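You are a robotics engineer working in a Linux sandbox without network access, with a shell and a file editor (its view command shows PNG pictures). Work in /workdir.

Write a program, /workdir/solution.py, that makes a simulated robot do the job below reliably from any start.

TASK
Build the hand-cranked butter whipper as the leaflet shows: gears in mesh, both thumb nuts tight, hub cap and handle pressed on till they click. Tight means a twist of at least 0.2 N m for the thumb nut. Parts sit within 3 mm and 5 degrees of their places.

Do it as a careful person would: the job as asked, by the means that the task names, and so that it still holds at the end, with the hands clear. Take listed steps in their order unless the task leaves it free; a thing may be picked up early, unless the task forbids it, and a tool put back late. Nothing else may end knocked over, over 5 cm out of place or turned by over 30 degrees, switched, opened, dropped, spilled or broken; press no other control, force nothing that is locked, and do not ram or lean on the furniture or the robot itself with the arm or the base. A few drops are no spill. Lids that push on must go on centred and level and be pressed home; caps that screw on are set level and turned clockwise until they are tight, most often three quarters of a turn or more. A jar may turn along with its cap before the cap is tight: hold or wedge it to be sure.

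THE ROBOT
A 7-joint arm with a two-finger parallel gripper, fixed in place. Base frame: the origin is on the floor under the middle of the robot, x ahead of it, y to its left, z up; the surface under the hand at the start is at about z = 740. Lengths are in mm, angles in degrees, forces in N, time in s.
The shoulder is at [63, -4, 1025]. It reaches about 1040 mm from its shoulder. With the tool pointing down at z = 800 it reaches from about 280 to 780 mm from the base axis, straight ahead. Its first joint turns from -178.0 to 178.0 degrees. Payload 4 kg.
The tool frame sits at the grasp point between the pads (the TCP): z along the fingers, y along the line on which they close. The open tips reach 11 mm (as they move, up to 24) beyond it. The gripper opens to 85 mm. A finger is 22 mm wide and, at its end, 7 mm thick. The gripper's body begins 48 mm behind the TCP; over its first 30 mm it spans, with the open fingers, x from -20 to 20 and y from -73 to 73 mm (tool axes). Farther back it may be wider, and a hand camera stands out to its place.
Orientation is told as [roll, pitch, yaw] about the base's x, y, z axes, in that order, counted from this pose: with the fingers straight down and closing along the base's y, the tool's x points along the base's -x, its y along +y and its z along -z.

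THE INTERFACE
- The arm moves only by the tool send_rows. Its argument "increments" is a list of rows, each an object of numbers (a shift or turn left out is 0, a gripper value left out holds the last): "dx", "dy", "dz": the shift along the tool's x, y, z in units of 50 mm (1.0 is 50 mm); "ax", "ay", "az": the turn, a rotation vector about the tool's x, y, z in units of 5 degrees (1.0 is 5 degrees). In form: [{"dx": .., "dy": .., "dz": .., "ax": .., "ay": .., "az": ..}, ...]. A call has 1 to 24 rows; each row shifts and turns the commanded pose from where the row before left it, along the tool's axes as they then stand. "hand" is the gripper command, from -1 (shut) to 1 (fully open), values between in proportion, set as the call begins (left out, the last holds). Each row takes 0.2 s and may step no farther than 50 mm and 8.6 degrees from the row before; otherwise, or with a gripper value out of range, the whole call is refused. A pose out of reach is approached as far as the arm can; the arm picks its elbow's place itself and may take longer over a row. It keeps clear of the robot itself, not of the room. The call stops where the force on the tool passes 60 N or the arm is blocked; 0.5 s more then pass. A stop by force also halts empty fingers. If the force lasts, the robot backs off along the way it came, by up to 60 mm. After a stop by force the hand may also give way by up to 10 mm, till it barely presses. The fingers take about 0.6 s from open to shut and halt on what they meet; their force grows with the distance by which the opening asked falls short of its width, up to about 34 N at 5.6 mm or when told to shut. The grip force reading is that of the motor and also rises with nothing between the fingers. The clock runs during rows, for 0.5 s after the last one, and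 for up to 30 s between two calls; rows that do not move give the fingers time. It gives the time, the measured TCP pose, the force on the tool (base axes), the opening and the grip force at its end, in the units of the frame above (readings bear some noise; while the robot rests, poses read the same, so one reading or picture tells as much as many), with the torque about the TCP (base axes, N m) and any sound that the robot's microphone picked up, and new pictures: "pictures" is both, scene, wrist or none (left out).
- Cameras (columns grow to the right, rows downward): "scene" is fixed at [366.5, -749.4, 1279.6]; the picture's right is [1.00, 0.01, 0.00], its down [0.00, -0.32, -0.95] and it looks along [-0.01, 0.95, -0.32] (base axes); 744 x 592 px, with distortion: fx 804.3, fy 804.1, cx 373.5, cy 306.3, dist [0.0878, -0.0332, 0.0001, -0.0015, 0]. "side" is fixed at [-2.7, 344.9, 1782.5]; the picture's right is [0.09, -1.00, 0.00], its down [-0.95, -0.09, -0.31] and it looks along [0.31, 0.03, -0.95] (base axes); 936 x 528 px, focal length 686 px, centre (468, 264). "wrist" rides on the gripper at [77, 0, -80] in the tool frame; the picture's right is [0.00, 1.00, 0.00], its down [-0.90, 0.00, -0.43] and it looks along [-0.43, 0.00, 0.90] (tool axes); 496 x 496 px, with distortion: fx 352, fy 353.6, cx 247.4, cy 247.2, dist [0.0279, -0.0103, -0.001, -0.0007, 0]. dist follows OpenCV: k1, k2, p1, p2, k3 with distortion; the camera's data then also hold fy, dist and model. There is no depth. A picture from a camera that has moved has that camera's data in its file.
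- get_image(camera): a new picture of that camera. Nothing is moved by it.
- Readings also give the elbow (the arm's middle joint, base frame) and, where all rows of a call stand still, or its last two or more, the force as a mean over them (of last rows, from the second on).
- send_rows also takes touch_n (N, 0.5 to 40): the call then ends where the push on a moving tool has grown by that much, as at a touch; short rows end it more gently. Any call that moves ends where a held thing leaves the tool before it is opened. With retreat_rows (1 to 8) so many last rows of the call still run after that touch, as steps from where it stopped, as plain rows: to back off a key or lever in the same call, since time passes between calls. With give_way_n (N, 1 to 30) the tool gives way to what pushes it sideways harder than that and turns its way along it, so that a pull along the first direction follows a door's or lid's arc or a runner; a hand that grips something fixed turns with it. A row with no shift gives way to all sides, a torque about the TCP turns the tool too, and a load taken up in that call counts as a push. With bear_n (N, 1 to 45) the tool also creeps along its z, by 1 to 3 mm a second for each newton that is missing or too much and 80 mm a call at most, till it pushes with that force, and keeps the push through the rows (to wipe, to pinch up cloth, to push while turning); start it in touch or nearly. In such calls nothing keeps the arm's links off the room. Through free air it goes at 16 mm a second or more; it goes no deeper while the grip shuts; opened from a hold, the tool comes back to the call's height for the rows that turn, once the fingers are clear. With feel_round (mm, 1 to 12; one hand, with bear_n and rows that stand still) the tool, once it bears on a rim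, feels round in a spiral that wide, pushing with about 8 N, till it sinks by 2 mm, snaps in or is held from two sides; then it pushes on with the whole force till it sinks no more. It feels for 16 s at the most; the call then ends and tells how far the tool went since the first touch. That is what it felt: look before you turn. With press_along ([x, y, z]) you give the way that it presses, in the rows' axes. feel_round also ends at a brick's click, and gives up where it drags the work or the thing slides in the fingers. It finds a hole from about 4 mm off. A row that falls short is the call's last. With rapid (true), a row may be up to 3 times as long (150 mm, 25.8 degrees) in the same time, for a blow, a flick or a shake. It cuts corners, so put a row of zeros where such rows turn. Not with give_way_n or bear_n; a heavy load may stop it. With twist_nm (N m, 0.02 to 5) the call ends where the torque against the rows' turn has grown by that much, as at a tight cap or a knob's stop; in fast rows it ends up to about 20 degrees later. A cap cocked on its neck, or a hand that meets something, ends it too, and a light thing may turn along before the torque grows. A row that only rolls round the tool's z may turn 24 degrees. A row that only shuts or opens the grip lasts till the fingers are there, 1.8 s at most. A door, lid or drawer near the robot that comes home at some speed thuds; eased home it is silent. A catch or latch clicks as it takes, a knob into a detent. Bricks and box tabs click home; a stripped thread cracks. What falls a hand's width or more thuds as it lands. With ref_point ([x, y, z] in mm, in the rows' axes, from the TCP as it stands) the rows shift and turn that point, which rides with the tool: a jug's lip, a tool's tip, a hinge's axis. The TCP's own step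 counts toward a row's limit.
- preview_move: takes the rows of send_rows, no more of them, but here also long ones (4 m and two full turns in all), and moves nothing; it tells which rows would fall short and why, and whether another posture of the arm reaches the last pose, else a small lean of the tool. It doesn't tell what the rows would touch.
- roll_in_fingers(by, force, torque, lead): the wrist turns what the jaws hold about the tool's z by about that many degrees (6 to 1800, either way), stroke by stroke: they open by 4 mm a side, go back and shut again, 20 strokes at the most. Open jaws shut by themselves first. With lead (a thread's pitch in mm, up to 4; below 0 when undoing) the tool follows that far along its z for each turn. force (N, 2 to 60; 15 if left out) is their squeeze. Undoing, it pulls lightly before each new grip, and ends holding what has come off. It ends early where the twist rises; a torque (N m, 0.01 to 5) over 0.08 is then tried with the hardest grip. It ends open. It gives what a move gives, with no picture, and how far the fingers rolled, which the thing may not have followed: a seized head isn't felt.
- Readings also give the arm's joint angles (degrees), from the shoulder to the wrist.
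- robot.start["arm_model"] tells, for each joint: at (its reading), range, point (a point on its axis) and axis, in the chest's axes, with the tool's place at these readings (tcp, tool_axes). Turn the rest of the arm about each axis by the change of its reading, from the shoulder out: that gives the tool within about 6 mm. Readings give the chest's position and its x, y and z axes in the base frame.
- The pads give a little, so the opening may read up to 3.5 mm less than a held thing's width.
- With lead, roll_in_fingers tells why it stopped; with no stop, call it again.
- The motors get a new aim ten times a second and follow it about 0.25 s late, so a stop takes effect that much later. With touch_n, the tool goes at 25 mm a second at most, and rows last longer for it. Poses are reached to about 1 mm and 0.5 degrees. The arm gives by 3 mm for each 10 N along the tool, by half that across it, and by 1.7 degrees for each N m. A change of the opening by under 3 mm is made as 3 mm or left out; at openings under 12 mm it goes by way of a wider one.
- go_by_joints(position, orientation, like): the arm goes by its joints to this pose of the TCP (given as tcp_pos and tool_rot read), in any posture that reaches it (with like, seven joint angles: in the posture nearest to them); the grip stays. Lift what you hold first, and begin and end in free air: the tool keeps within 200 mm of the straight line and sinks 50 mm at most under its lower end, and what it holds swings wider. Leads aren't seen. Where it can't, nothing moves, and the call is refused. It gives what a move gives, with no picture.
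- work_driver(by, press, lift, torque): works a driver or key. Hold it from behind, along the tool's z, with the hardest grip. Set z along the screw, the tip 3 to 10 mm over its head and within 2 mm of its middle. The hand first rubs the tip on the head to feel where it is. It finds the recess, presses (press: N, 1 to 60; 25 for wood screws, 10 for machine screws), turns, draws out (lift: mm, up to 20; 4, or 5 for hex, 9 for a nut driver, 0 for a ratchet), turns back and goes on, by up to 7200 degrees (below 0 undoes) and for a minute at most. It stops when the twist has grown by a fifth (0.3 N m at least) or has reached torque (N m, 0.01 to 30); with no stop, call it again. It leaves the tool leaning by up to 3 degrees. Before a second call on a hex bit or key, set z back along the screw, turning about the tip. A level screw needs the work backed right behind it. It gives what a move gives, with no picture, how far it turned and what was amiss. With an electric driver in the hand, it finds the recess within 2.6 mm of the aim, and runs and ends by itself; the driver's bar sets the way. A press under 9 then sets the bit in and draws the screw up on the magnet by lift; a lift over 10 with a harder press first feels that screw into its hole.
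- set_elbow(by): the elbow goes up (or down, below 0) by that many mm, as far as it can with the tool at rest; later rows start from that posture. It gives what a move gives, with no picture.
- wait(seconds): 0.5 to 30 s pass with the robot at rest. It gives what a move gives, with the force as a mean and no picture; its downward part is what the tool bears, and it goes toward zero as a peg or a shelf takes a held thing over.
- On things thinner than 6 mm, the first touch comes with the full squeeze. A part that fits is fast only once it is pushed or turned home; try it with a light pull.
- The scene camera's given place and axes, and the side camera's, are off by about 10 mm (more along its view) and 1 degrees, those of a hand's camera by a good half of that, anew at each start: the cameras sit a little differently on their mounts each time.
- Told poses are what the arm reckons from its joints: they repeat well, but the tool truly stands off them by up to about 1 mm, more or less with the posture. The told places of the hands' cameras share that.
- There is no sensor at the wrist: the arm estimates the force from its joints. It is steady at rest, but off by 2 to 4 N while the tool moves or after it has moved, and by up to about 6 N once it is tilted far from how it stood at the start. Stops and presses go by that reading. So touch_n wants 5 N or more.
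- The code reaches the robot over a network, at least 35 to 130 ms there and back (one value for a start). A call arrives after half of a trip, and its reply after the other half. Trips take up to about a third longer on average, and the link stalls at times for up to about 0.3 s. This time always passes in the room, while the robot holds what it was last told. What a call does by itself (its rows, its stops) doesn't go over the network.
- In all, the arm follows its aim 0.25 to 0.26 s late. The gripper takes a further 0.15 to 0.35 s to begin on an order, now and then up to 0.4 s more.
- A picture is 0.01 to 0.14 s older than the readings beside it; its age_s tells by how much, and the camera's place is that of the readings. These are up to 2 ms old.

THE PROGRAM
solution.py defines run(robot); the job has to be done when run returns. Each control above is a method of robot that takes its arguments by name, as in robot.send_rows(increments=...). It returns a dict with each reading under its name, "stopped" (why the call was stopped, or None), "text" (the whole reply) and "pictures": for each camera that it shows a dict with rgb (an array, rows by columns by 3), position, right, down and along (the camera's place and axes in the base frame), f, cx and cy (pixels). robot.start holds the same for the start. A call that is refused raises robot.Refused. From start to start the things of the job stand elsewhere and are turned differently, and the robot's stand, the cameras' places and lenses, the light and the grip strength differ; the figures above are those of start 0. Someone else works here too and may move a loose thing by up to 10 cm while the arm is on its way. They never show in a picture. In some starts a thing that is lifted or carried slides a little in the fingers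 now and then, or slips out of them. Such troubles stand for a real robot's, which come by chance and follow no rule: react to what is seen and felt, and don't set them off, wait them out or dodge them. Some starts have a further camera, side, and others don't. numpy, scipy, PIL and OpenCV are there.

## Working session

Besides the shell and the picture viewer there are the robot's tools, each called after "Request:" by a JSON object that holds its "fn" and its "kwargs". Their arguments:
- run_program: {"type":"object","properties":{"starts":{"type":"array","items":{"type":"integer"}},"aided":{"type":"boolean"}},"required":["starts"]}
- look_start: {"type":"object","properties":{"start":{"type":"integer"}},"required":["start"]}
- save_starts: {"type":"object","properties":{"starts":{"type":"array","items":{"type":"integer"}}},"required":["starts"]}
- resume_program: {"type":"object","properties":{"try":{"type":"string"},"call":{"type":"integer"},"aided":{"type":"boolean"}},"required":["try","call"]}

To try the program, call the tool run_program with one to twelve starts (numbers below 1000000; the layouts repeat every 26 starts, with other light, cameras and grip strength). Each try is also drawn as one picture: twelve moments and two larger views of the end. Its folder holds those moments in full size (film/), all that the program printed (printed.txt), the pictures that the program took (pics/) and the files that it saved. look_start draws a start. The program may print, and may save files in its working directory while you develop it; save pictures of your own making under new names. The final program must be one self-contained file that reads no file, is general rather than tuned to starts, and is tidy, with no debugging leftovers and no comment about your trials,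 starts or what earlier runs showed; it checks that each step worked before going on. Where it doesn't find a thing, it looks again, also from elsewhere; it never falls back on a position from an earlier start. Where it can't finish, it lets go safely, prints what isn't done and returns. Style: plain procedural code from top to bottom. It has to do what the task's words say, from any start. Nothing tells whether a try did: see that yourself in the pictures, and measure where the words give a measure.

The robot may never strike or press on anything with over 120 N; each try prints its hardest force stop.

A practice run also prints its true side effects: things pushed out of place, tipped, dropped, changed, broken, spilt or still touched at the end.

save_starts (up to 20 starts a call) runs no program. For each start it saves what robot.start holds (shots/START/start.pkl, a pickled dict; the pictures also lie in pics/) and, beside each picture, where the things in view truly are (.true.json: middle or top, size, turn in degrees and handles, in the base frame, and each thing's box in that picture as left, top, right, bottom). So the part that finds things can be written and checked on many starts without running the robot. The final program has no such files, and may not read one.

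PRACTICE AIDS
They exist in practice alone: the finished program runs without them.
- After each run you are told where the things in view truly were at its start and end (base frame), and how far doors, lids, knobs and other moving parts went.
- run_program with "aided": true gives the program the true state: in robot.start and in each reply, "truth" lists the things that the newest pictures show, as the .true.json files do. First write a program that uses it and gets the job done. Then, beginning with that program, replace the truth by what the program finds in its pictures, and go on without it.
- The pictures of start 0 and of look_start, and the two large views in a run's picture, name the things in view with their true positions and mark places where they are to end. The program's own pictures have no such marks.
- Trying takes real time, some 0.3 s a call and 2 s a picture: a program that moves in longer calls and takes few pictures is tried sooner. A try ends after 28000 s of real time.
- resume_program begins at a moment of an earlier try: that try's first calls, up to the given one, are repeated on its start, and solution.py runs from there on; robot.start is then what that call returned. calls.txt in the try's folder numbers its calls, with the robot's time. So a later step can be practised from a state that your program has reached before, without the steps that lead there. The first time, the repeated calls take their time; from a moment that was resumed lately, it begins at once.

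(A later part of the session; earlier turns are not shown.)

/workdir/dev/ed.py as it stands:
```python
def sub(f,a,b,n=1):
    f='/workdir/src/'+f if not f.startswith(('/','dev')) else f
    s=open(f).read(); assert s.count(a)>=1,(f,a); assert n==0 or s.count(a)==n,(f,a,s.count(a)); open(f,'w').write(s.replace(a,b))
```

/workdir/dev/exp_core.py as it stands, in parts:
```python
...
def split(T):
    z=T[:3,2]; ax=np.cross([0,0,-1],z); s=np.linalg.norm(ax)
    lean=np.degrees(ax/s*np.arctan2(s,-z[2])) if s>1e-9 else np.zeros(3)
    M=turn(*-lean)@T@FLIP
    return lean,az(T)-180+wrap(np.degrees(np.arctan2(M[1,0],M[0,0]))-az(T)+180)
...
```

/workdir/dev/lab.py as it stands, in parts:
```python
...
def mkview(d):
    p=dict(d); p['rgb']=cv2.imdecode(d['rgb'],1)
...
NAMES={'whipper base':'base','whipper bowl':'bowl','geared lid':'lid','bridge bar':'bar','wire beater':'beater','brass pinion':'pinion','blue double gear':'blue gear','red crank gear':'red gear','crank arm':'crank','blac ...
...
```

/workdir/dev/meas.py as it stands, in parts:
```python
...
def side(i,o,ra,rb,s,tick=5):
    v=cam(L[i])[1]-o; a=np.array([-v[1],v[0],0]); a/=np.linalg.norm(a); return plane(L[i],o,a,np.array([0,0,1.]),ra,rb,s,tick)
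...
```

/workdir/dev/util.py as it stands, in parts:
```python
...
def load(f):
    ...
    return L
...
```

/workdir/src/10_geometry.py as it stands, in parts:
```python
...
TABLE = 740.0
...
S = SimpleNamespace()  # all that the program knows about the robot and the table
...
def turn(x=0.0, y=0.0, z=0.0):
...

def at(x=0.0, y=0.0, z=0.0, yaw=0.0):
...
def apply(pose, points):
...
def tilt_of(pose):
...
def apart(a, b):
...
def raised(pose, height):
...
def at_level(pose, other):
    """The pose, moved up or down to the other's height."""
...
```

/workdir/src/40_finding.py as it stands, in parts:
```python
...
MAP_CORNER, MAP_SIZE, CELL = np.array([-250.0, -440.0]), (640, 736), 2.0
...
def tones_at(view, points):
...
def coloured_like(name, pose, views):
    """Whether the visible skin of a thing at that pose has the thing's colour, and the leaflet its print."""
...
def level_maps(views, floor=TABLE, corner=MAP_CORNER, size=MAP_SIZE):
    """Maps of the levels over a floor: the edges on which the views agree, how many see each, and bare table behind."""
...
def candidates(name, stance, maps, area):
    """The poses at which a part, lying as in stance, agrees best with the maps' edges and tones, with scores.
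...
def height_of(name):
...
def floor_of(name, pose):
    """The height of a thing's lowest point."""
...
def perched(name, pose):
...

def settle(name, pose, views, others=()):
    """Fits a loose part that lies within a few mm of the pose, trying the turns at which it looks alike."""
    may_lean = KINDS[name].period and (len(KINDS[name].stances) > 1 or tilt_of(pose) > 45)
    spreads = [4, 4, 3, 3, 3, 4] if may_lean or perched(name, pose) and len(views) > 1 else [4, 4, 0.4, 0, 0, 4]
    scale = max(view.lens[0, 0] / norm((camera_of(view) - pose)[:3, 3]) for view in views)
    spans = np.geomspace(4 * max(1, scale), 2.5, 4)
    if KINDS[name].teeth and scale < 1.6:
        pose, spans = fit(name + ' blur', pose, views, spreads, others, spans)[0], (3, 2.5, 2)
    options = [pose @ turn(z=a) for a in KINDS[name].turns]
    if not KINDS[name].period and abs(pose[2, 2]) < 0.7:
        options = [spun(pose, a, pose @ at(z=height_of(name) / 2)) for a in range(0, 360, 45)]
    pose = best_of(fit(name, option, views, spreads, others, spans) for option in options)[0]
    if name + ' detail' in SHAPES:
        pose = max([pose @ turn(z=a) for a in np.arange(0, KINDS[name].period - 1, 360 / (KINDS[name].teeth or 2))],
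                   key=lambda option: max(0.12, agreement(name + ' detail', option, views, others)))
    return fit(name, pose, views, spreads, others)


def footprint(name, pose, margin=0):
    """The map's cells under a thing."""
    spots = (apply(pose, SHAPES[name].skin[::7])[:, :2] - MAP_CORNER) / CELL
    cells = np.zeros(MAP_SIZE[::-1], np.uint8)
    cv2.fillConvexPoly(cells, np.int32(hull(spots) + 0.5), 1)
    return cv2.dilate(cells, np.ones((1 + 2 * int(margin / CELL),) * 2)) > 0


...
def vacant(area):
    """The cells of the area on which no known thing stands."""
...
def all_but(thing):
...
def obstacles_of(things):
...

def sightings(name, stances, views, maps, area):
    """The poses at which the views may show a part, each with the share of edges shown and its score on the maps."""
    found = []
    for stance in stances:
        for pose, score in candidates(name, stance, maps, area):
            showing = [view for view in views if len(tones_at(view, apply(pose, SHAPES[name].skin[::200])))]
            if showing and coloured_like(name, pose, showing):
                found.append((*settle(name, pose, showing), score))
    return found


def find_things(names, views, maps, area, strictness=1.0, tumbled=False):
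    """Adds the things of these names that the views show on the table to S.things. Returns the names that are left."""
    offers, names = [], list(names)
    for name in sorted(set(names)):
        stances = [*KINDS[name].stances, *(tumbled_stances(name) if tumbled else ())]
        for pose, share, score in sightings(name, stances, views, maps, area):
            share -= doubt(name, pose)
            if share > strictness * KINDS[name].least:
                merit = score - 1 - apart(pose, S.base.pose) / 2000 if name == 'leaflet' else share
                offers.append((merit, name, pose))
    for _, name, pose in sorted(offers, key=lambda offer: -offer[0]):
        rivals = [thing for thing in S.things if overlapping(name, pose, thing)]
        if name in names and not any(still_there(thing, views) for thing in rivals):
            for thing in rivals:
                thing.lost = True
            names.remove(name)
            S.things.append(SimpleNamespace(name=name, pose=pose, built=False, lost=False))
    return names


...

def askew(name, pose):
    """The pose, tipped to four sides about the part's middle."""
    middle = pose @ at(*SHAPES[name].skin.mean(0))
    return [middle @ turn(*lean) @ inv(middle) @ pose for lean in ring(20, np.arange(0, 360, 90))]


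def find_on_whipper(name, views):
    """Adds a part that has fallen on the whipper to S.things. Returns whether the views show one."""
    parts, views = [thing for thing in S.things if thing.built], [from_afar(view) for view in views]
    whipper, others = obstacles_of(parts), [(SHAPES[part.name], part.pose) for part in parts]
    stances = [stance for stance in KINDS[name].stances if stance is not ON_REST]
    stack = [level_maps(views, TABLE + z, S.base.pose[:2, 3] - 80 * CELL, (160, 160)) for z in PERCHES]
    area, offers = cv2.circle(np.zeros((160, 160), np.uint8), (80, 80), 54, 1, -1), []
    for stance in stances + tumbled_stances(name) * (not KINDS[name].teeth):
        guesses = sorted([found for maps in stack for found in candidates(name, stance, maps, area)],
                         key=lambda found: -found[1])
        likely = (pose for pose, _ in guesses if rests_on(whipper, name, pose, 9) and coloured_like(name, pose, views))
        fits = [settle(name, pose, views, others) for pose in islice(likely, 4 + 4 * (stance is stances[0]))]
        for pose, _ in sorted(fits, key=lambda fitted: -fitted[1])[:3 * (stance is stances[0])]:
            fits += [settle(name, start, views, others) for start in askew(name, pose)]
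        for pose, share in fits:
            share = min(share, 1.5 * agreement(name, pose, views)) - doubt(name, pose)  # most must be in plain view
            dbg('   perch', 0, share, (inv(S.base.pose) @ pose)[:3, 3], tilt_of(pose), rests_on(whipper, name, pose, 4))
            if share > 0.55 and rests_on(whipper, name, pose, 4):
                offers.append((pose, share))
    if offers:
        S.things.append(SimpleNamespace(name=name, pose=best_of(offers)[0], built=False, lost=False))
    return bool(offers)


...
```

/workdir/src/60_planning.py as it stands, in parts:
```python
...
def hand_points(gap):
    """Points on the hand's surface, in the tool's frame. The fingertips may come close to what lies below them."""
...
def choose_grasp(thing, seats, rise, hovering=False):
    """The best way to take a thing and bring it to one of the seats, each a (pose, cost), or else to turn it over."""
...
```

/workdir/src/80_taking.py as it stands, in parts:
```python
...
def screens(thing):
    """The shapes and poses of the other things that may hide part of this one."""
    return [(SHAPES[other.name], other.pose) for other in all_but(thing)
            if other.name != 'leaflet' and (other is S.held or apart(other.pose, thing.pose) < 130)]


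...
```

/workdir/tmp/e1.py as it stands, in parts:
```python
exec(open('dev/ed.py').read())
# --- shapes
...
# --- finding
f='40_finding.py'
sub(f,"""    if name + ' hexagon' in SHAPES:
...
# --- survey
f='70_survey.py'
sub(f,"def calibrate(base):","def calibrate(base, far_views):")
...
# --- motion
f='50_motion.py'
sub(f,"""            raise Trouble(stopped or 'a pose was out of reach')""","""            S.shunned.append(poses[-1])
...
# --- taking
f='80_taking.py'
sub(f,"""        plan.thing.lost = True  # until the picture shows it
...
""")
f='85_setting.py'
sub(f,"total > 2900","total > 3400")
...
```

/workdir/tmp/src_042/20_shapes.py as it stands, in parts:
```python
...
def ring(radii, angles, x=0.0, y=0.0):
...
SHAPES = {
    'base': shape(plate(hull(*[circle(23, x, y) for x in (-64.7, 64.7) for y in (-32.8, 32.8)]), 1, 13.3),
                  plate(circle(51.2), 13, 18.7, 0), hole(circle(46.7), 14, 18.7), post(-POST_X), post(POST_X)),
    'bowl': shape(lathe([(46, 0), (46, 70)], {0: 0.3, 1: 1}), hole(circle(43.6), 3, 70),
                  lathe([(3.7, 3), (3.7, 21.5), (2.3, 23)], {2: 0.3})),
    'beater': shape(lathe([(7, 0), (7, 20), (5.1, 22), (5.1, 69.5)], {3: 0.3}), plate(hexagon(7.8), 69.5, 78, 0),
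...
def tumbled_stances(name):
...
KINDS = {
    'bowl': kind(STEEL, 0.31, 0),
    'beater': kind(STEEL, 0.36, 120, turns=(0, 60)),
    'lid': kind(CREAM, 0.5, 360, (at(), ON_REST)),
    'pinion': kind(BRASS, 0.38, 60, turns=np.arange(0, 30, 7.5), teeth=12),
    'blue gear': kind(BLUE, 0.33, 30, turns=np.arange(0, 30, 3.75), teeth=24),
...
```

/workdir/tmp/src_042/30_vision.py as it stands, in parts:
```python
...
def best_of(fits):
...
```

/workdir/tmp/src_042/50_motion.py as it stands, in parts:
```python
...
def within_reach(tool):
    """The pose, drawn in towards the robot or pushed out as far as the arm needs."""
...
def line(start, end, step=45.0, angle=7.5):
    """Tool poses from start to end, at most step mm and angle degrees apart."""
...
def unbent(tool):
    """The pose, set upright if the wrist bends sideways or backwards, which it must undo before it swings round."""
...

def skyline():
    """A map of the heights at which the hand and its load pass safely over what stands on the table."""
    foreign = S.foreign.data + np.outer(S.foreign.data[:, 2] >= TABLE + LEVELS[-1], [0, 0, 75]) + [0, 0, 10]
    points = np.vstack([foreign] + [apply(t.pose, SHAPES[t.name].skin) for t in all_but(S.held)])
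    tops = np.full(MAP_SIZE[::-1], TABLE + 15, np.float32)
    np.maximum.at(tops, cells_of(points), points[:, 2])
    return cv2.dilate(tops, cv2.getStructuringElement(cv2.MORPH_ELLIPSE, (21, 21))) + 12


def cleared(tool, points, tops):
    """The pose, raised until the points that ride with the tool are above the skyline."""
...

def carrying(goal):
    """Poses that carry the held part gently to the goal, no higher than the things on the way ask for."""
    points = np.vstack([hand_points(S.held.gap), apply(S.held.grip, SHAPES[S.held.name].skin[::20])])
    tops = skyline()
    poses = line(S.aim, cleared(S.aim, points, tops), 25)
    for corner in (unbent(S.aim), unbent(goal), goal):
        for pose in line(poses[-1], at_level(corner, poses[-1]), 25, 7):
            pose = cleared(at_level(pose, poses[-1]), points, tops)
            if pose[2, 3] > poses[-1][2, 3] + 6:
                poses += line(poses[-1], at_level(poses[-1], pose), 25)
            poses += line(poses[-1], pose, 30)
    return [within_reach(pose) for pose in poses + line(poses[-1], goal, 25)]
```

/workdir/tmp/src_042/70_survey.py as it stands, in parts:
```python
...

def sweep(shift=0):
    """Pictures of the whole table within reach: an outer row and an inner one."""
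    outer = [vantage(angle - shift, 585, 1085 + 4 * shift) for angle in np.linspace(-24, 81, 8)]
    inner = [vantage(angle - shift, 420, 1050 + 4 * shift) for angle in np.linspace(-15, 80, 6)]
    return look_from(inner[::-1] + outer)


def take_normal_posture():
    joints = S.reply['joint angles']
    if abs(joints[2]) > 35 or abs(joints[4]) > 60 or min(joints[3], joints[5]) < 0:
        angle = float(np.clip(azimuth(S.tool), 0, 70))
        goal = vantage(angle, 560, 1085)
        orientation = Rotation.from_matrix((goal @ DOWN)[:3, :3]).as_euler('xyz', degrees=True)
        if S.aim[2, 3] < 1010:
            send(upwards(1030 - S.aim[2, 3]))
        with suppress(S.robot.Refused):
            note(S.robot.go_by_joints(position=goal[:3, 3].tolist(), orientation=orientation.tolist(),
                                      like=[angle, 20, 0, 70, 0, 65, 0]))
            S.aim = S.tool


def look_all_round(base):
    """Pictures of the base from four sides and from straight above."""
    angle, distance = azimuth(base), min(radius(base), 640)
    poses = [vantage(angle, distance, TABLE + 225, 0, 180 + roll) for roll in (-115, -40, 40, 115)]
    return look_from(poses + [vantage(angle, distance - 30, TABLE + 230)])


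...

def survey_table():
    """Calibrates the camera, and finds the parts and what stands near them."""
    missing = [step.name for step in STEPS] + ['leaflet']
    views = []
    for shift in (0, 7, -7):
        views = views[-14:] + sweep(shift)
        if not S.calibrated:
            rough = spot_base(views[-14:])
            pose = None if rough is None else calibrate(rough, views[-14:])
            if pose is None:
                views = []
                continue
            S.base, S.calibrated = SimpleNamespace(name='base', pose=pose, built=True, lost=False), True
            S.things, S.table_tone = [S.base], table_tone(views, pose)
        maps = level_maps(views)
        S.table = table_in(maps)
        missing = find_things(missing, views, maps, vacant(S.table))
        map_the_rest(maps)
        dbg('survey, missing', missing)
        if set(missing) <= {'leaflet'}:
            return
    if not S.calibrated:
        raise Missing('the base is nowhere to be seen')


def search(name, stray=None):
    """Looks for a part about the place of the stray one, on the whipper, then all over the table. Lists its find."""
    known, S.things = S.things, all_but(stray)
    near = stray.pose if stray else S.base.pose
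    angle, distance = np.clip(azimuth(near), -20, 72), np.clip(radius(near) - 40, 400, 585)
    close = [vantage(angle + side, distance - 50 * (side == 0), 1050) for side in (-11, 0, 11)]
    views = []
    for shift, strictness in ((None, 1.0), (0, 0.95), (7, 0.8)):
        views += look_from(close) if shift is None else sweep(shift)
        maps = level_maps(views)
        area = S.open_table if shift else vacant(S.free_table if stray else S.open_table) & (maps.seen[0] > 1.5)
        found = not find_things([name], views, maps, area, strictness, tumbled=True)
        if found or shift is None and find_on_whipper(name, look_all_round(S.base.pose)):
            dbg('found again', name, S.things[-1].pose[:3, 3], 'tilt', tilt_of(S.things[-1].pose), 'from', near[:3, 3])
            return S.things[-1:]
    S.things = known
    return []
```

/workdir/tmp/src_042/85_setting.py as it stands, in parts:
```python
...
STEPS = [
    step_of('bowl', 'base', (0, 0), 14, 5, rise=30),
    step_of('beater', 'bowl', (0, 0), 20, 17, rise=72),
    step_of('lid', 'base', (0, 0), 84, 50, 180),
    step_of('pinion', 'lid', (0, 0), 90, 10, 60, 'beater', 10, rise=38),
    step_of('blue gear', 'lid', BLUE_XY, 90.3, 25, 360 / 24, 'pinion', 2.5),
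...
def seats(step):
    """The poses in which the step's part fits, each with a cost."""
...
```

```bash
cd /workdir && for r in 322 325 326; do echo == $r; sed -n '/STEP 0/,/STEP 1 /p' runs/044_start$r/log.txt | grep -v "perch" | cut -c1-220 | head -40; done
```

```text
== 322
19 ==== STEP 0 bowl clock 45.0
19 bowl plan 1.43 [ 31.4 600.  856.9] lean 0.0 rolls 12.27 17.01
20   confirm bowl 19 0.71 [-0.   0.2  0.3] 0.0
23   around 20 left 0.34 0.58 [ 0.2  0.  -0.2] [-0.1  0.2 -0.2]
25   grip 21 0.63 [ 0.2 -0.6 -0.1] [-0.1 -0.5  0. ] gap 3.2
27    heard thud
27 DROP bowl 17/22 from [ -0.1  -0.8 150.1] tilt 0.3 shot 22 truth [(array([-1., -0., 49.]), 0)]
27 TROUBLE bowl it slipped out of the fingers
30   whipper 22 0.51 [0.1 0.7 0. ] 0.01
38 found again bowl [275.1 556.1 753.8] tilt 0.46 from [275.1 557.1 848. ]
38 bowl plan 1.62 [231.9 568.3 870.9] lean 0.46 rolls 1.72 17.0
39   confirm bowl 31 0.76 [-0.2  0.3 -0.2] 0.0
42   around 32 left 0.15 0.66 [0.4 0.  0.2] [-0.2  0.6  0.5]
44   grip 33 0.62 [-0.7 -0.5 -0. ] [-0.2  0.6  0. ] gap 3.2
46    heard thud
46 DROP bowl 5/14 from [  0.1   0.2 149. ] tilt 0.21 shot 34 truth [(array([-6., -4., 53.]), 6)]
46 TROUBLE bowl it slipped out of the fingers
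47   whipper 34 0.0 [-0.  0.  0.] 0.0
62   whipper 49 0.0 [-0.  0.  0.] 0.0
77   whipper 64 0.0 [-0.  0.  0.] 0.0
90    REACH out of reach, approached as far as the arm can: row 1 (row 1: joint 1 at its end (1 is at the shoulder); short by 12.0 mm and 1.0 degrees) [508.5, 370.8, 1142.7] [175.4, -42.1, 87.6, 72.9, 57.9, 83.3, -34.8]
90 TROUBLE bowl a pose was out of reach
92   whipper 77 0.0 [-0.  0.  0.] 0.0
107   whipper 92 0.0 [-0.  0.  0.] 0.0
122   whipper 107 0.0 [-0.  0.  0.] 0.0
== 325
19 ==== STEP 0 bowl clock 45.6
19 bowl plan 1.59 [107.  465.3 857. ] lean 0.0 rolls -9.24 27.58
20   confirm bowl 19 0.74 [-0.2 -0.   0.7] 0.0
23   around 20 left -0.04 0.62 [ 0.1  0.  -0.2] [-0.2 -0.3  0.2]
25   grip 21 0.57 [ 0.2 -0.7 -0.1] [ 0.  -0.3  0. ] gap 3.2
26    STOPPED stopped in row 9: the held thing left the tool; the commanded pose is now the measured one
26 TROUBLE bowl it slipped out of the fingers
29   whipper 22 0.54 [-0.9 -0.8  0. ] 0.04
32 found again bowl [201.9 451.9 740.4] tilt 0.0 from [219.5 448.8 847.2]
32 bowl plan 1.56 [158.6 463.5 857.6] lean 0.0 rolls -2.99 27.52
33   confirm bowl 26 0.21 [ 0.7 -2.9  0.2] 0.0
33 TROUBLE bowl it is no longer where it was
36   whipper 27 0.58 [1.  0.5 0. ] -0.03
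72 found again bowl [201.7 450.9 741.4] tilt 0.0 from [201.9 451.9 740.4]
72 bowl plan 1.56 [158.4 462.5 858.6] lean 0.0 rolls -2.99 27.6
73   confirm bowl 64 0.22 [ 1.1 -1.3  0.1] 0.0
73 TROUBLE bowl it is no longer where it was
76   whipper 65 0.54 [-0.   0.1  0. ] 0.01
== 326
20 ==== STEP 0 bowl clock 46.5
20 bowl plan 1.25 [225.8 655.1 857. ] lean 0.0 rolls -0.8 0.92
21   confirm bowl 19 0.77 [-0.   0.6  0.7] 0.0
24   around 20 left 0.61 0.6 [ 0.1 -0.1  0. ] [ 0.1 -0.1  1.2]
26    STOPPED stopped in row 4: the held thing left the tool; the commanded pose is now the measured one
26 TROUBLE bowl it slipped out of the fingers
29   whipper 21 0.65 [-0.2  0.2  0. ] 0.08
32 found again bowl [267.3 646.  740.2] tilt 0.0 from [269.4 644.5 774.6]
32 bowl plan 1.28 [306.1 623.6 857.4] lean 0.0 rolls -8.46 -6.48
33   confirm bowl 25 0.57 [0.5 0.6 0.5] 0.0
36   around 26 left -0.05 0.49 [-0.2 -0.   0.1] [-0.3 -0.1  0.3]
38   slid? 0.28 0.48 [-0.6  0.4 -0.6] [ 0.3 -0.6  0. ]
38   grip 27 0.48 [-0.6  0.4 -0.6] [ 0.3 -0.6  0. ] gap 2.4
39   grip 28 0.55 [ 0.  0. -0.] [-0.1  0.1  0. ] gap 2.4
39   whipper 0.49 [-0. -0.] -0.0 free 0.53 [ 0.1 -0.1] -0.84
39   off [ 0.1  0.1 29.1] [0.1 0.2 0.1]
40   lowered 0 left -0.1 [0.4 1.2] [0.1, -0.7, 3.7]
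43   whipper 29 0.59 [ 0.1 -0.6  0. ] -0.05
43   seated 0.83 [ 0.  -0.2  0.9] 0.0
43 ==== STEP 1 beater clock 126.2
```

View /workdir/runs/044_start325/film.png

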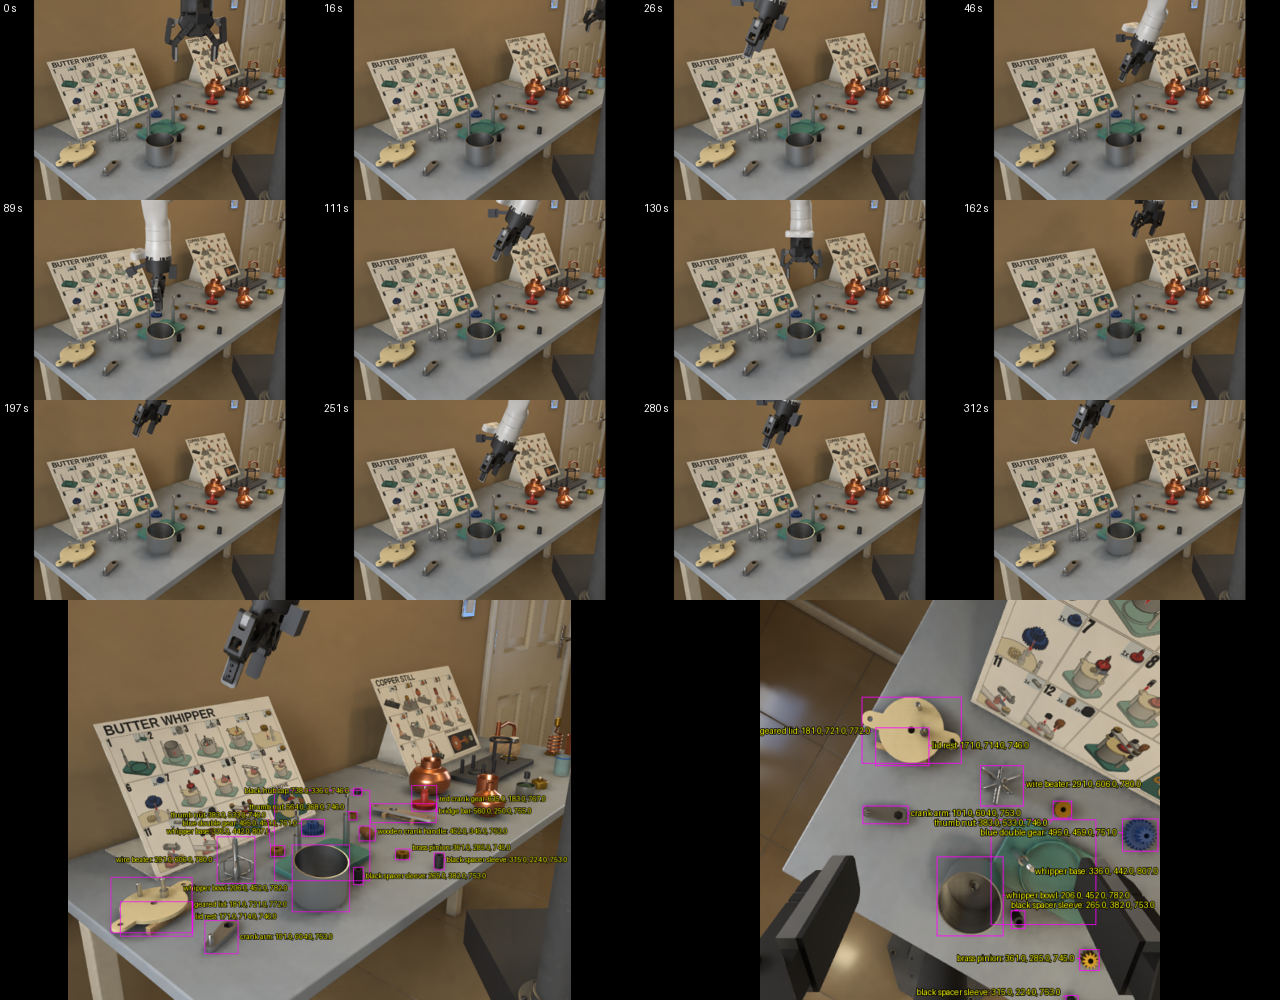

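```bash
cd /workdir && python - <<'E'
exec(open('dev/ed.py').read())
F='40_finding.py'
sub(F,'''def settle(name, pose, views, others=()):
    """Fits a loose part that lies within a few mm of the pose, trying the turns at which it looks alike."""
    may_lean = KINDS[name].period and (len(KINDS[name].stances) > 1 or tilt_of(pose) > 45)
    spreads = [4, 4, 3, 3, 3, 4] if may_lean or perched(name, pose) and len(views) > 1 else [4, 4, 0.4, 0, 0, 4]
''','''def settle(name, pose, views, others=(), may_lean=False):
    """Fits a loose part that lies within a few mm of the pose, trying the turns at which it looks alike."""
    may_lean = may_lean or KINDS[name].period and (len(KINDS[name].stances) > 1 or tilt_of(pose) > 45)
    spreads = [4, 4, 3, 3, 3, 4] if may_lean else [4, 4, 0.4, 0, 0, 4]
''')
sub(F,'''def askew(name, pose):
    """The pose, tipped to four sides about the part's middle."""
    middle = pose @ at(*SHAPES[name].skin.mean(0))
    return [middle @ turn(*lean) @ inv(middle) @ pose for lean in ring(20, np.arange(0, 360, 90))]


''','')
sub(F,'''def footprint(name, pose, margin=0):''','''def settle_askew(name, pose, views, others=()):
    """Fits a part that leans on something, starting from the pose tipped to each side."""
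    middle = pose @ at(*SHAPES[name].skin.mean(0))
    starts = [middle @ turn(*lean) @ inv(middle) @ pose for lean in ring(15, np.arange(0, 360, 90))]
    pose = best_of(settle(name, start, views, others, True) for start in starts)[0]
    return settle(name, pose, views, others, True)


def footprint(name, pose, margin=0):''')
sub(F,'''def sightings(name, stances, views, maps, area):
    """The poses at which the views may show a part, each with the share of edges shown and its score on the maps."""
    found = []
    for stance in stances:
        for pose, score in candidates(name, stance, maps, area):
            showing = [view for view in views if len(tones_at(view, apply(pose, SHAPES[name].skin[::200])))]
            if showing and coloured_like(name, pose, showing):
                found.append((*settle(name, pose, showing), score))
    return found
''','''def sightings(name, views, maps, area, fallen):
    """The poses at which the views may show a part, each with the share of edges shown and its score on the maps."""
    found = []
    for stance in [*KINDS[name].stances, *tumbled_stances(name) * fallen]:
        for rank, (pose, score) in enumerate(candidates(name, stance, maps, area)):
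            showing = [view for view in views if len(tones_at(view, apply(pose, SHAPES[name].skin[::200])))]
            if showing and coloured_like(name, pose, showing):
                pose, share = settle(name, pose, showing)
                if fallen and rank < 3 and share < 0.6 and len(showing) > 1 and stance is KINDS[name].stances[0]:
                    leaning, better = settle_askew(name, pose, showing)
                    dbg('   askew', share, better, leaning[:3, 3], tilt_of(leaning), floor_of(name, leaning))
                    if better > max(0.5, share + 0.15):
                        pose, share = leaning, better
                found.append((pose, share, score))
    return found
''')
sub(F,'''def find_things(names, views, maps, area, strictness=1.0, tumbled=False):''','''def find_things(names, views, maps, area, strictness=1.0, fallen=False):''')
sub(F,'''        stances = [*KINDS[name].stances, *(tumbled_stances(name) if tumbled else ())]
        for pose, share, score in sightings(name, stances, views, maps, area):''','''        for pose, share, score in sightings(name, views, maps, area, fallen):''')
sub(F,'''        fits = [settle(name, pose, views, others) for pose in islice(likely, 4 + 4 * (stance is stances[0]))]
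        for pose, _ in sorted(fits, key=lambda fitted: -fitted[1])[:3 * (stance is stances[0])]:
            fits += [settle(name, start, views, others) for start in askew(name, pose)]
''','''        fits = [settle(name, pose, views, others, True) for pose in islice(likely, 8 if stance is stances[0] else 4)]
        if stance is stances[0]:
            fits += [settle_askew(name, pose, views, others) for pose, _ in sorted(fits, key=lambda f: -f[1])[:3]]
''')
sub('70_survey.py','tumbled=True','fallen=True')
sub('70_survey.py','''    """Pictures of the whole table within reach: an outer row and an inner one."""
''','''    """Pictures of the whole table within reach: an outer row and an inner one."""
    take_normal_posture()
''')
sub('85_setting.py','''        take_normal_posture()
        survey_table()''','''        survey_table()''')
sub('80_taking.py','''    return [(SHAPES[other.name], other.pose) for other in all_but(thing)
            if other.name != 'leaflet' and (other is S.held or apart(other.pose, thing.pose) < 130)]''','''    near = [other for other in all_but(thing) if other is S.held or apart(other.pose, thing.pose) < 130]
    return [(SHAPES[other.name], other.pose) for other in near if other.name != 'leaflet' and not other.lost]''')
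s=open('src/70_survey.py').read()
a=s.index('def take_normal_posture'); b=s.index('def look_all_round'); f=s[a:b]; s=s[:a]+s[b:]
s=s.replace('def sweep(shift=0):',f+'def sweep(shift=0):'); open('src/70_survey.py','w').write(s)
E
cat > tmp/t9.py <<'E'
exec(open('/workdir/dev/lab.py').read())
INV={v:k for k,v in NAMES.items()}
def getv(L,k):
    v=mkview(L[k]); v.tool=L[k]['tool']; return v
def dbg(*a): print(*a)
for job in sys.argv[1:]:
    r,name,ks=job.split(':'); ks=eval(ks); L=pickle.load(open(f'runs/{r}/shots.pkl','rb'))
    vars(S).update(pickle.load(open(sorted(glob.glob(f'runs/{r}/state_*.pkl'),key=lambda f:int(f.split('_')[-1][:-4]))[0],'rb'))[1])
    S.things=[SimpleNamespace(name=a,pose=p,built=b,lost=False) for a,p,b in L[ks[0]]['things']]; S.base=S.things[0]; S.tried_in_vain=[]
    V=[getv(L,k) for k in ks]; t0=time.time(); maps=level_maps(V)
    left=find_things([name],V,maps,vacant(S.free_table)&(maps.seen[0]>1.5),1.0,True)
    print(job,'NOT FOUND' if left else (S.things[-1].pose@at(z=height_of(name)/2))[:3,3],round(tilt_of(S.things[-1].pose)),{(tuple(t['centre']),t.get('tilt')) for v in V for t in v.truth or [] if t['name']==INV[name]},f'{time.time()-t0:.0f}s')
E
python tmp/t9.py "044_start325:bowl:range(23,26)" "044_start326:bowl:range(22,25)" "043_start315:bowl:range(23,26)" "044_start322:bowl:range(23,26)"; python tmp/w1.py "042_start306:crank:range(83,88)" "043_start316:pinion:range(41,46)"
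```

```text
   askew 0.3745731618421602 0.5809856170094947 [212.84 454.7  748.2 ] 10.687548852863179 739.6769357603689
044_start325:bowl:range(23,26) [206.73 452.52 782.59] 11 {((206.0, 452.0, 782.0), 11)} 2s
   askew 0.5593009761353905 0.5622291888396251 [267.5  646.29 740.29] 0.2844199547351181 740.0635967010032
044_start326:bowl:range(22,25) [267.35 646.04 775.16] 0 {((267.0, 647.0, 775.0), 0)} 2s
   askew 0.30766560302577456 0.3150413573516091 [136.5  705.89 742.58] 5.9643381658950885 737.8063836992264
   askew 0.23901305668209402 0.2322985652724432 [543.49 524.64 740.84] 11.541752654679081 731.6507602317339
   askew 0.23357980477615936 0.21300900856338764 [383.98 676.23 742.67] 17.10759062632077 729.1337152376071
043_start315:bowl:range(23,26) NOT FOUND 0 {((359.0, 520.0, 800.0), 89)} 3s
   askew 0.34031937907143217 0.6194357998866035 [275.33 557.04 753.7 ] 0.3376548244346373 753.4244766052776
   askew 0.15831235470732885 0.36646732961178957 [253.18 559.92 745.47] 16.537039425184577 732.3695509740273
044_start322:bowl:range(23,26) NOT FOUND 0 {((276.0, 556.0, 789.0), 0)} 3s
042_start306:crank:range(83,88) True truth {((49.0, 11.0, 150.0), 26)} 11 7s
     0 0.74 [ 24.    1.6 146.7] 26 True
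     0 0.74 [ 24.    1.6 146.7] 26 True
     0 0.51 [ 25.1   2.2 146.8] 20 True
043_start316:pinion:range(41,46) True truth {((-0.0, -6.0, 102.0), 30)} 11 7s
     0 0.79 [-0.  -4.4 96.5] 30 True
     0 0.79 [-0.  -4.4 96.5] 30 True
     0 0.66 [-0.7 -7.5 93.5] 8 True
```

```bash
cd /workdir && python - <<'E'
exec(open('dev/ed.py').read())
M='50_motion.py'
s=open('src/'+M).read()
a=s.index('def carrying(goal)')
s=s[:a]+'''def hugging(corners, points, tops):
    """Poses that pass the corners and end at the last, rising only where the points must clear the skyline."""
    poses = line(S.aim, cleared(S.aim, points, tops), 25)
    for corner in corners:
        for pose in line(poses[-1], at_level(corner, poses[-1]), 25, 7):
            pose = cleared(at_level(pose, poses[-1]), points, tops)
            if pose[2, 3] > poses[-1][2, 3] + 6:
                poses += line(poses[-1], at_level(poses[-1], pose), 25)
            poses += line(poses[-1], pose, 30)
    return [within_reach(pose) for pose in poses + line(poses[-1], corners[-1], 25)]


def carrying(goal):
    """Poses that carry the held part low and gently to the goal, between the posts rather than over them."""
    points = np.vstack([hand_points(S.held.gap), apply(S.held.grip, SHAPES[S.held.name].skin[::20])])
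    tops, gates = skyline(10 if S.held.name == 'bowl' else 20), [[]]
    if S.held.name in ('bowl', 'beater') and apart(goal @ S.held.grip, S.base.pose) < 5:
        gates += [[at(*S.base.pose[:3, 1] * y) @ goal] for y in (100, -100, 140, -140)]
    ways = [hugging([unbent(S.aim), *gate, unbent(goal), goal], points, tops) for gate in gates]
    return min(ways, key=lambda poses: max(pose[2, 3] for pose in poses) + 4 * len(poses))
'''
open('src/'+M,'w').write(s)
sub(M,'''def skyline():
    """A map of the heights at which the hand and its load pass safely over what stands on the table."""''','''def skyline(margin):
    """A map of the heights at which the hand and its load pass safely over what stands within the margin."""''')
sub(M,'cv2.MORPH_ELLIPSE, (21, 21))','cv2.MORPH_ELLIPSE, (1 + 2 * int(margin / CELL),) * 2)')
E
cat > tmp/c1.py <<'E'
exec(open('/workdir/dev/lab.py').read())
seen=set()
for d in sorted(glob.glob('runs/04[1-4]_start*')+glob.glob('runs/03[258]_start*')):
    lay=int(d.split('start')[1])%26
    fs=sorted(glob.glob(d+'/state_*.pkl'),key=lambda f:int(f.split('_')[-1][:-4]))
    if lay in seen or len(fs)<2: continue
    seen.add(lay); out=[]
    for f in fs[:2]:
        k,st=pickle.load(open(f,'rb')); vars(S).update(st); S.shunned=[]; step=STEPS[k]
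        if k>1: continue
        th=[t for t in S.things if t.name==step.name][0]; S.held=None
        p=choose_grasp(th,seats(step),step.rise); th.grip=inv(p.grasp); th.gap=p.width; S.held=th; S.aim=raised(th.pose@p.grasp,35)
        t0=time.time(); goal=raised(p.seat@p.grasp,step.rise); P=carrying(goal); dt=time.time()-t0
        pts=np.vstack([hand_points(th.gap), apply(th.grip, SHAPES[th.name].skin[::20])]); ob=obstacles_of(all_but(th))
        fine=[q for a,b in zip([S.aim]+P,P) for q in line(a,b,5)]
        clear=min(ob.query(apply(q,pts),distance_upper_bound=40)[0].min() for q in fine)
        D=hugging([unbent(S.aim),unbent(goal),goal],pts,skyline(20))
        out.append(f'{step.name} peak {max((q@th.grip)[2,3] for q in P)-TABLE:.0f} rows {len(P)} (was {max((q@th.grip)[2,3] for q in D)-TABLE:.0f}, {len(D)}) clear {clear:.0f} {dt:.1f}s')
    print(lay,d[5:],' | '.join(out),flush=True)
E
timeout 570 python tmp/c1.py
```

```text
2 032_start106 bowl peak 44 rows 17 (was 150, 21) clear 15 0.2s | beater peak 99 rows 19 (was 144, 19) clear 15 0.1s
4 032_start108 bowl peak 44 rows 14 (was 150, 22) clear 12 0.1s | beater peak 95 rows 19 (was 150, 19) clear 12 0.1s
7 032_start111 bowl peak 44 rows 13 (was 150, 21) clear 13 0.1s | beater peak 100 rows 20 (was 150, 21) clear 15 0.1s
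12 032_start116 bowl peak 64 rows 20 (was 149, 25) clear 13 0.1s | beater peak 99 rows 18 (was 149, 18) clear 14 0.1s
13 032_start117 bowl peak 44 rows 14 (was 150, 21) clear 15 0.1s | beater peak 100 rows 17 (was 145, 18) clear 16 0.1s
14 032_start118 bowl peak 44 rows 12 (was 150, 21) clear 14 0.1s | beater peak 100 rows 18 (was 135, 18) clear 15 0.1s
19 032_start123 bowl peak 44 rows 16 (was 150, 23) clear 16 0.1s | beater peak 100 rows 19 (was 150, 19) clear 14 0.1s
23 032_start127 bowl peak 44 rows 14 (was 150, 23) clear 15 0.1s | beater peak 99 rows 15 (was 99, 16) clear 15 0.2s
3 035_start133 bowl peak 70 rows 25 (was 145, 26) clear 12 0.2s | beater peak 100 rows 19 (was 145, 19) clear 17 0.1s
6 035_start136 bowl peak 44 rows 19 (was 145, 25) clear 13 0.1s | beater peak 100 rows 17 (was 140, 16) clear 17 0.1s
8 035_start138 bowl peak 44 rows 14 (was 150, 22) clear 14 0.1s | beater peak 100 rows 20 (was 150, 19) clear 16 0.1s
10 035_start140 bowl peak 44 rows 16 (was 150, 22) clear 15 0.1s | beater peak 99 rows 15 (was 99, 15) clear 16 0.2s
15 035_start145 bowl peak 44 rows 15 (was 150, 24) clear 16 0.1s | beater peak 99 rows 16 (was 99, 16) clear 15 0.1s
16 035_start146 bowl peak 44 rows 14 (was 150, 21) clear 16 0.1s | beater peak 100 rows 20 (was 145, 19) clear 12 0.1s
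17 035_start147 bowl peak 75 rows 20 (was 150, 24) clear 16 0.1s | beater peak 100 rows 20 (was 150, 20) clear 14 0.1s
18 035_start148 bowl peak 94 rows 20 (was 149, 23) clear 12 0.1s | beater peak 100 rows 14 (was 100, 14) clear 17 0.1s
20 038_start150 bowl peak 44 rows 19 (was 150, 23) clear 14 0.1s | beater peak 100 rows 18 (was 140, 19) clear 17 0.3s
21 038_start151 bowl peak 65 rows 16 (was 145, 20) clear 13 0.2s | beater peak 100 rows 18 (was 145, 18) clear 17 0.1s
22 038_start152 bowl peak 55 rows 18 (was 145, 25) clear 14 0.1s | beater peak 100 rows 18 (was 145, 20) clear 15 0.1s
24 038_start154 bowl peak 70 rows 26 (was 145, 24) clear 16 0.2s | beater peak 100 rows 17 (was 145, 19) clear 16 0.1s
0 038_start156 bowl peak 95 rows 21 (was 150, 24) clear 14 0.1s | beater peak 100 rows 16 (was 100, 16) clear 17 0.1s
1 038_start157 bowl peak 44 rows 15 (was 150, 23) clear 16 0.1s | beater peak 100 rows 16 (was 100, 16) clear 17 0.1s
11 041_start219 bowl peak 44 rows 19 (was 150, 26) clear 13 0.1s | beater peak 100 rows 19 (was 150, 18) clear 17 0.2s
25 041_start233 bowl peak 44 rows 21 (was 150, 28) clear 13 0.2s | beater peak 100 rows 21 (was 150, 20) clear 17 0.2s
5 043_start317 bowl peak 95 rows 23 (was 150, 24) clear 16 0.2s | beater peak 95 rows 17 (was 125, 17) clear 12 0.1s
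9 044_start321 bowl peak 95 rows 22 (was 150, 25) clear 13 0.2s | beater peak 99 rows 13 (was 99, 13) clear 16 0.2s
```

```bash
cd /workdir && ls && ls src dev && wc -l src/*.py && cat dev/build.sh && cat dev/x_drop.py && cat tmp/drop_plans.json
```

```text
__pycache__
dev
pics
runs
shots
solution.py
src
start0
tmp
dev:
base0.py
build.sh
collect.py
ed.py
end.py
exp1.py
exp2.py
exp_core.py
lab.py
meas.py
ov.py
plot.py
resume.sh
show.py
sift_cal.py
tt.py
util.py
wrap.py
x_drop.py
x_end.py
x_reach.py
x_survey.py
x_torque.py
x_track.py
x_tumble.py

src:
10_geometry.py
20_shapes.py
30_vision.py
40_finding.py
50_motion.py
60_planning.py
70_survey.py
80_taking.py
85_setting.py
  103 src/10_geometry.py
  228 src/20_shapes.py
  189 src/30_vision.py
  359 src/40_finding.py
  188 src/50_motion.py
  186 src/60_planning.py
  100 src/70_survey.py
  202 src/80_taking.py
  309 src/85_setting.py
 1864 total
#!/bin/bash
# dev/build.sh [final | extra dev files...]
cd /workdir
if [ "$1" = final ]; then cat src/*.py | grep -v '^ *dbg(' > solution.py; else cat src/*.py "$@" dev/wrap.py > solution.py; fi
python -m py_compile solution.py && wc -l solution.py


# ================================================================ DEV ONLY: parts are let fall on the way
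import os, random, json
def _plan():
    for i, p in enumerate(json.load(open('/workdir/tmp/drop_plans.json'))):
        try: os.mkdir(f'/workdir/tmp/drop_lock/{i}'); return p
        except FileExistsError: pass
PLAN = _plan(); DROPS = {}
_build0 = build
def build(step):
    i = [k for k, s in enumerate(STEPS) if s is step][0]
    if i <= PLAN['last'] and i not in PLAN.get('skip', []): _build0(step)
def tighten(nut): pass
_line_up = line_up
def line_up(step, seat, height):
    key = (step.name, step.spot)
    if height == step.rise and step.name in PLAN['parts'] and DROPS.get(key, 0) < PLAN['times']:
        DROPS[key] = DROPS.get(key, 0) + 1
        poses = carrying(raised(seat @ inv(S.held.grip), height)); k = random.randrange(int(PLAN.get('from', 0) * len(poses)) + 1, len(poses) + 1)
        send(poses[:k]); thing = S.held; p = S.tool @ thing.grip
        send(poses[k:k + 2] or [S.aim], thing.gap + 8); thing.pose, thing.lost, S.held = S.tool @ thing.grip, True, None
        T = S.robot.get_image(camera='scene').get('truth') or []
        dbg('DROP', step.name, f'{k}/{len(poses)}', 'from', (inv(S.base.pose) @ p)[:3, 3], 'tilt', tilt_of(p), 'shot', len(DEV.shots), 'truth',
            [(apply(inv(S.base.pose), np.array(t['centre'])).round(), t.get('tilt', 0)) for t in T if NAMES.get(t['name']) == step.name])
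        raise Trouble('it slipped out of the fingers')
    return _line_up(step, seat, height)
[{"parts": ["pinion", "blue gear"], "last": 4, "times": 2, "from": 0.6}, {"parts": ["red gear"], "last": 5, "times": 3, "from": 0.5}, {"parts": ["pinion"], "last": 3, "times": 3, "from": 0.7}, {"parts": ["bar"], "last": 8, "times": 3, "from": 0.6}, {"parts": ["sleeve"], "last": 7, "times": 2, "from": 0.6}, {"parts": ["blue gear", "red gear"], "last": 5, "times": 2, "from": 0.3}, {"parts": ["bowl", "lid"], "last": 2, "times": 2, "from": 0.2}, {"parts": ["blue gear"], "last": 4, "times": 3, "from": 0.6}]
```

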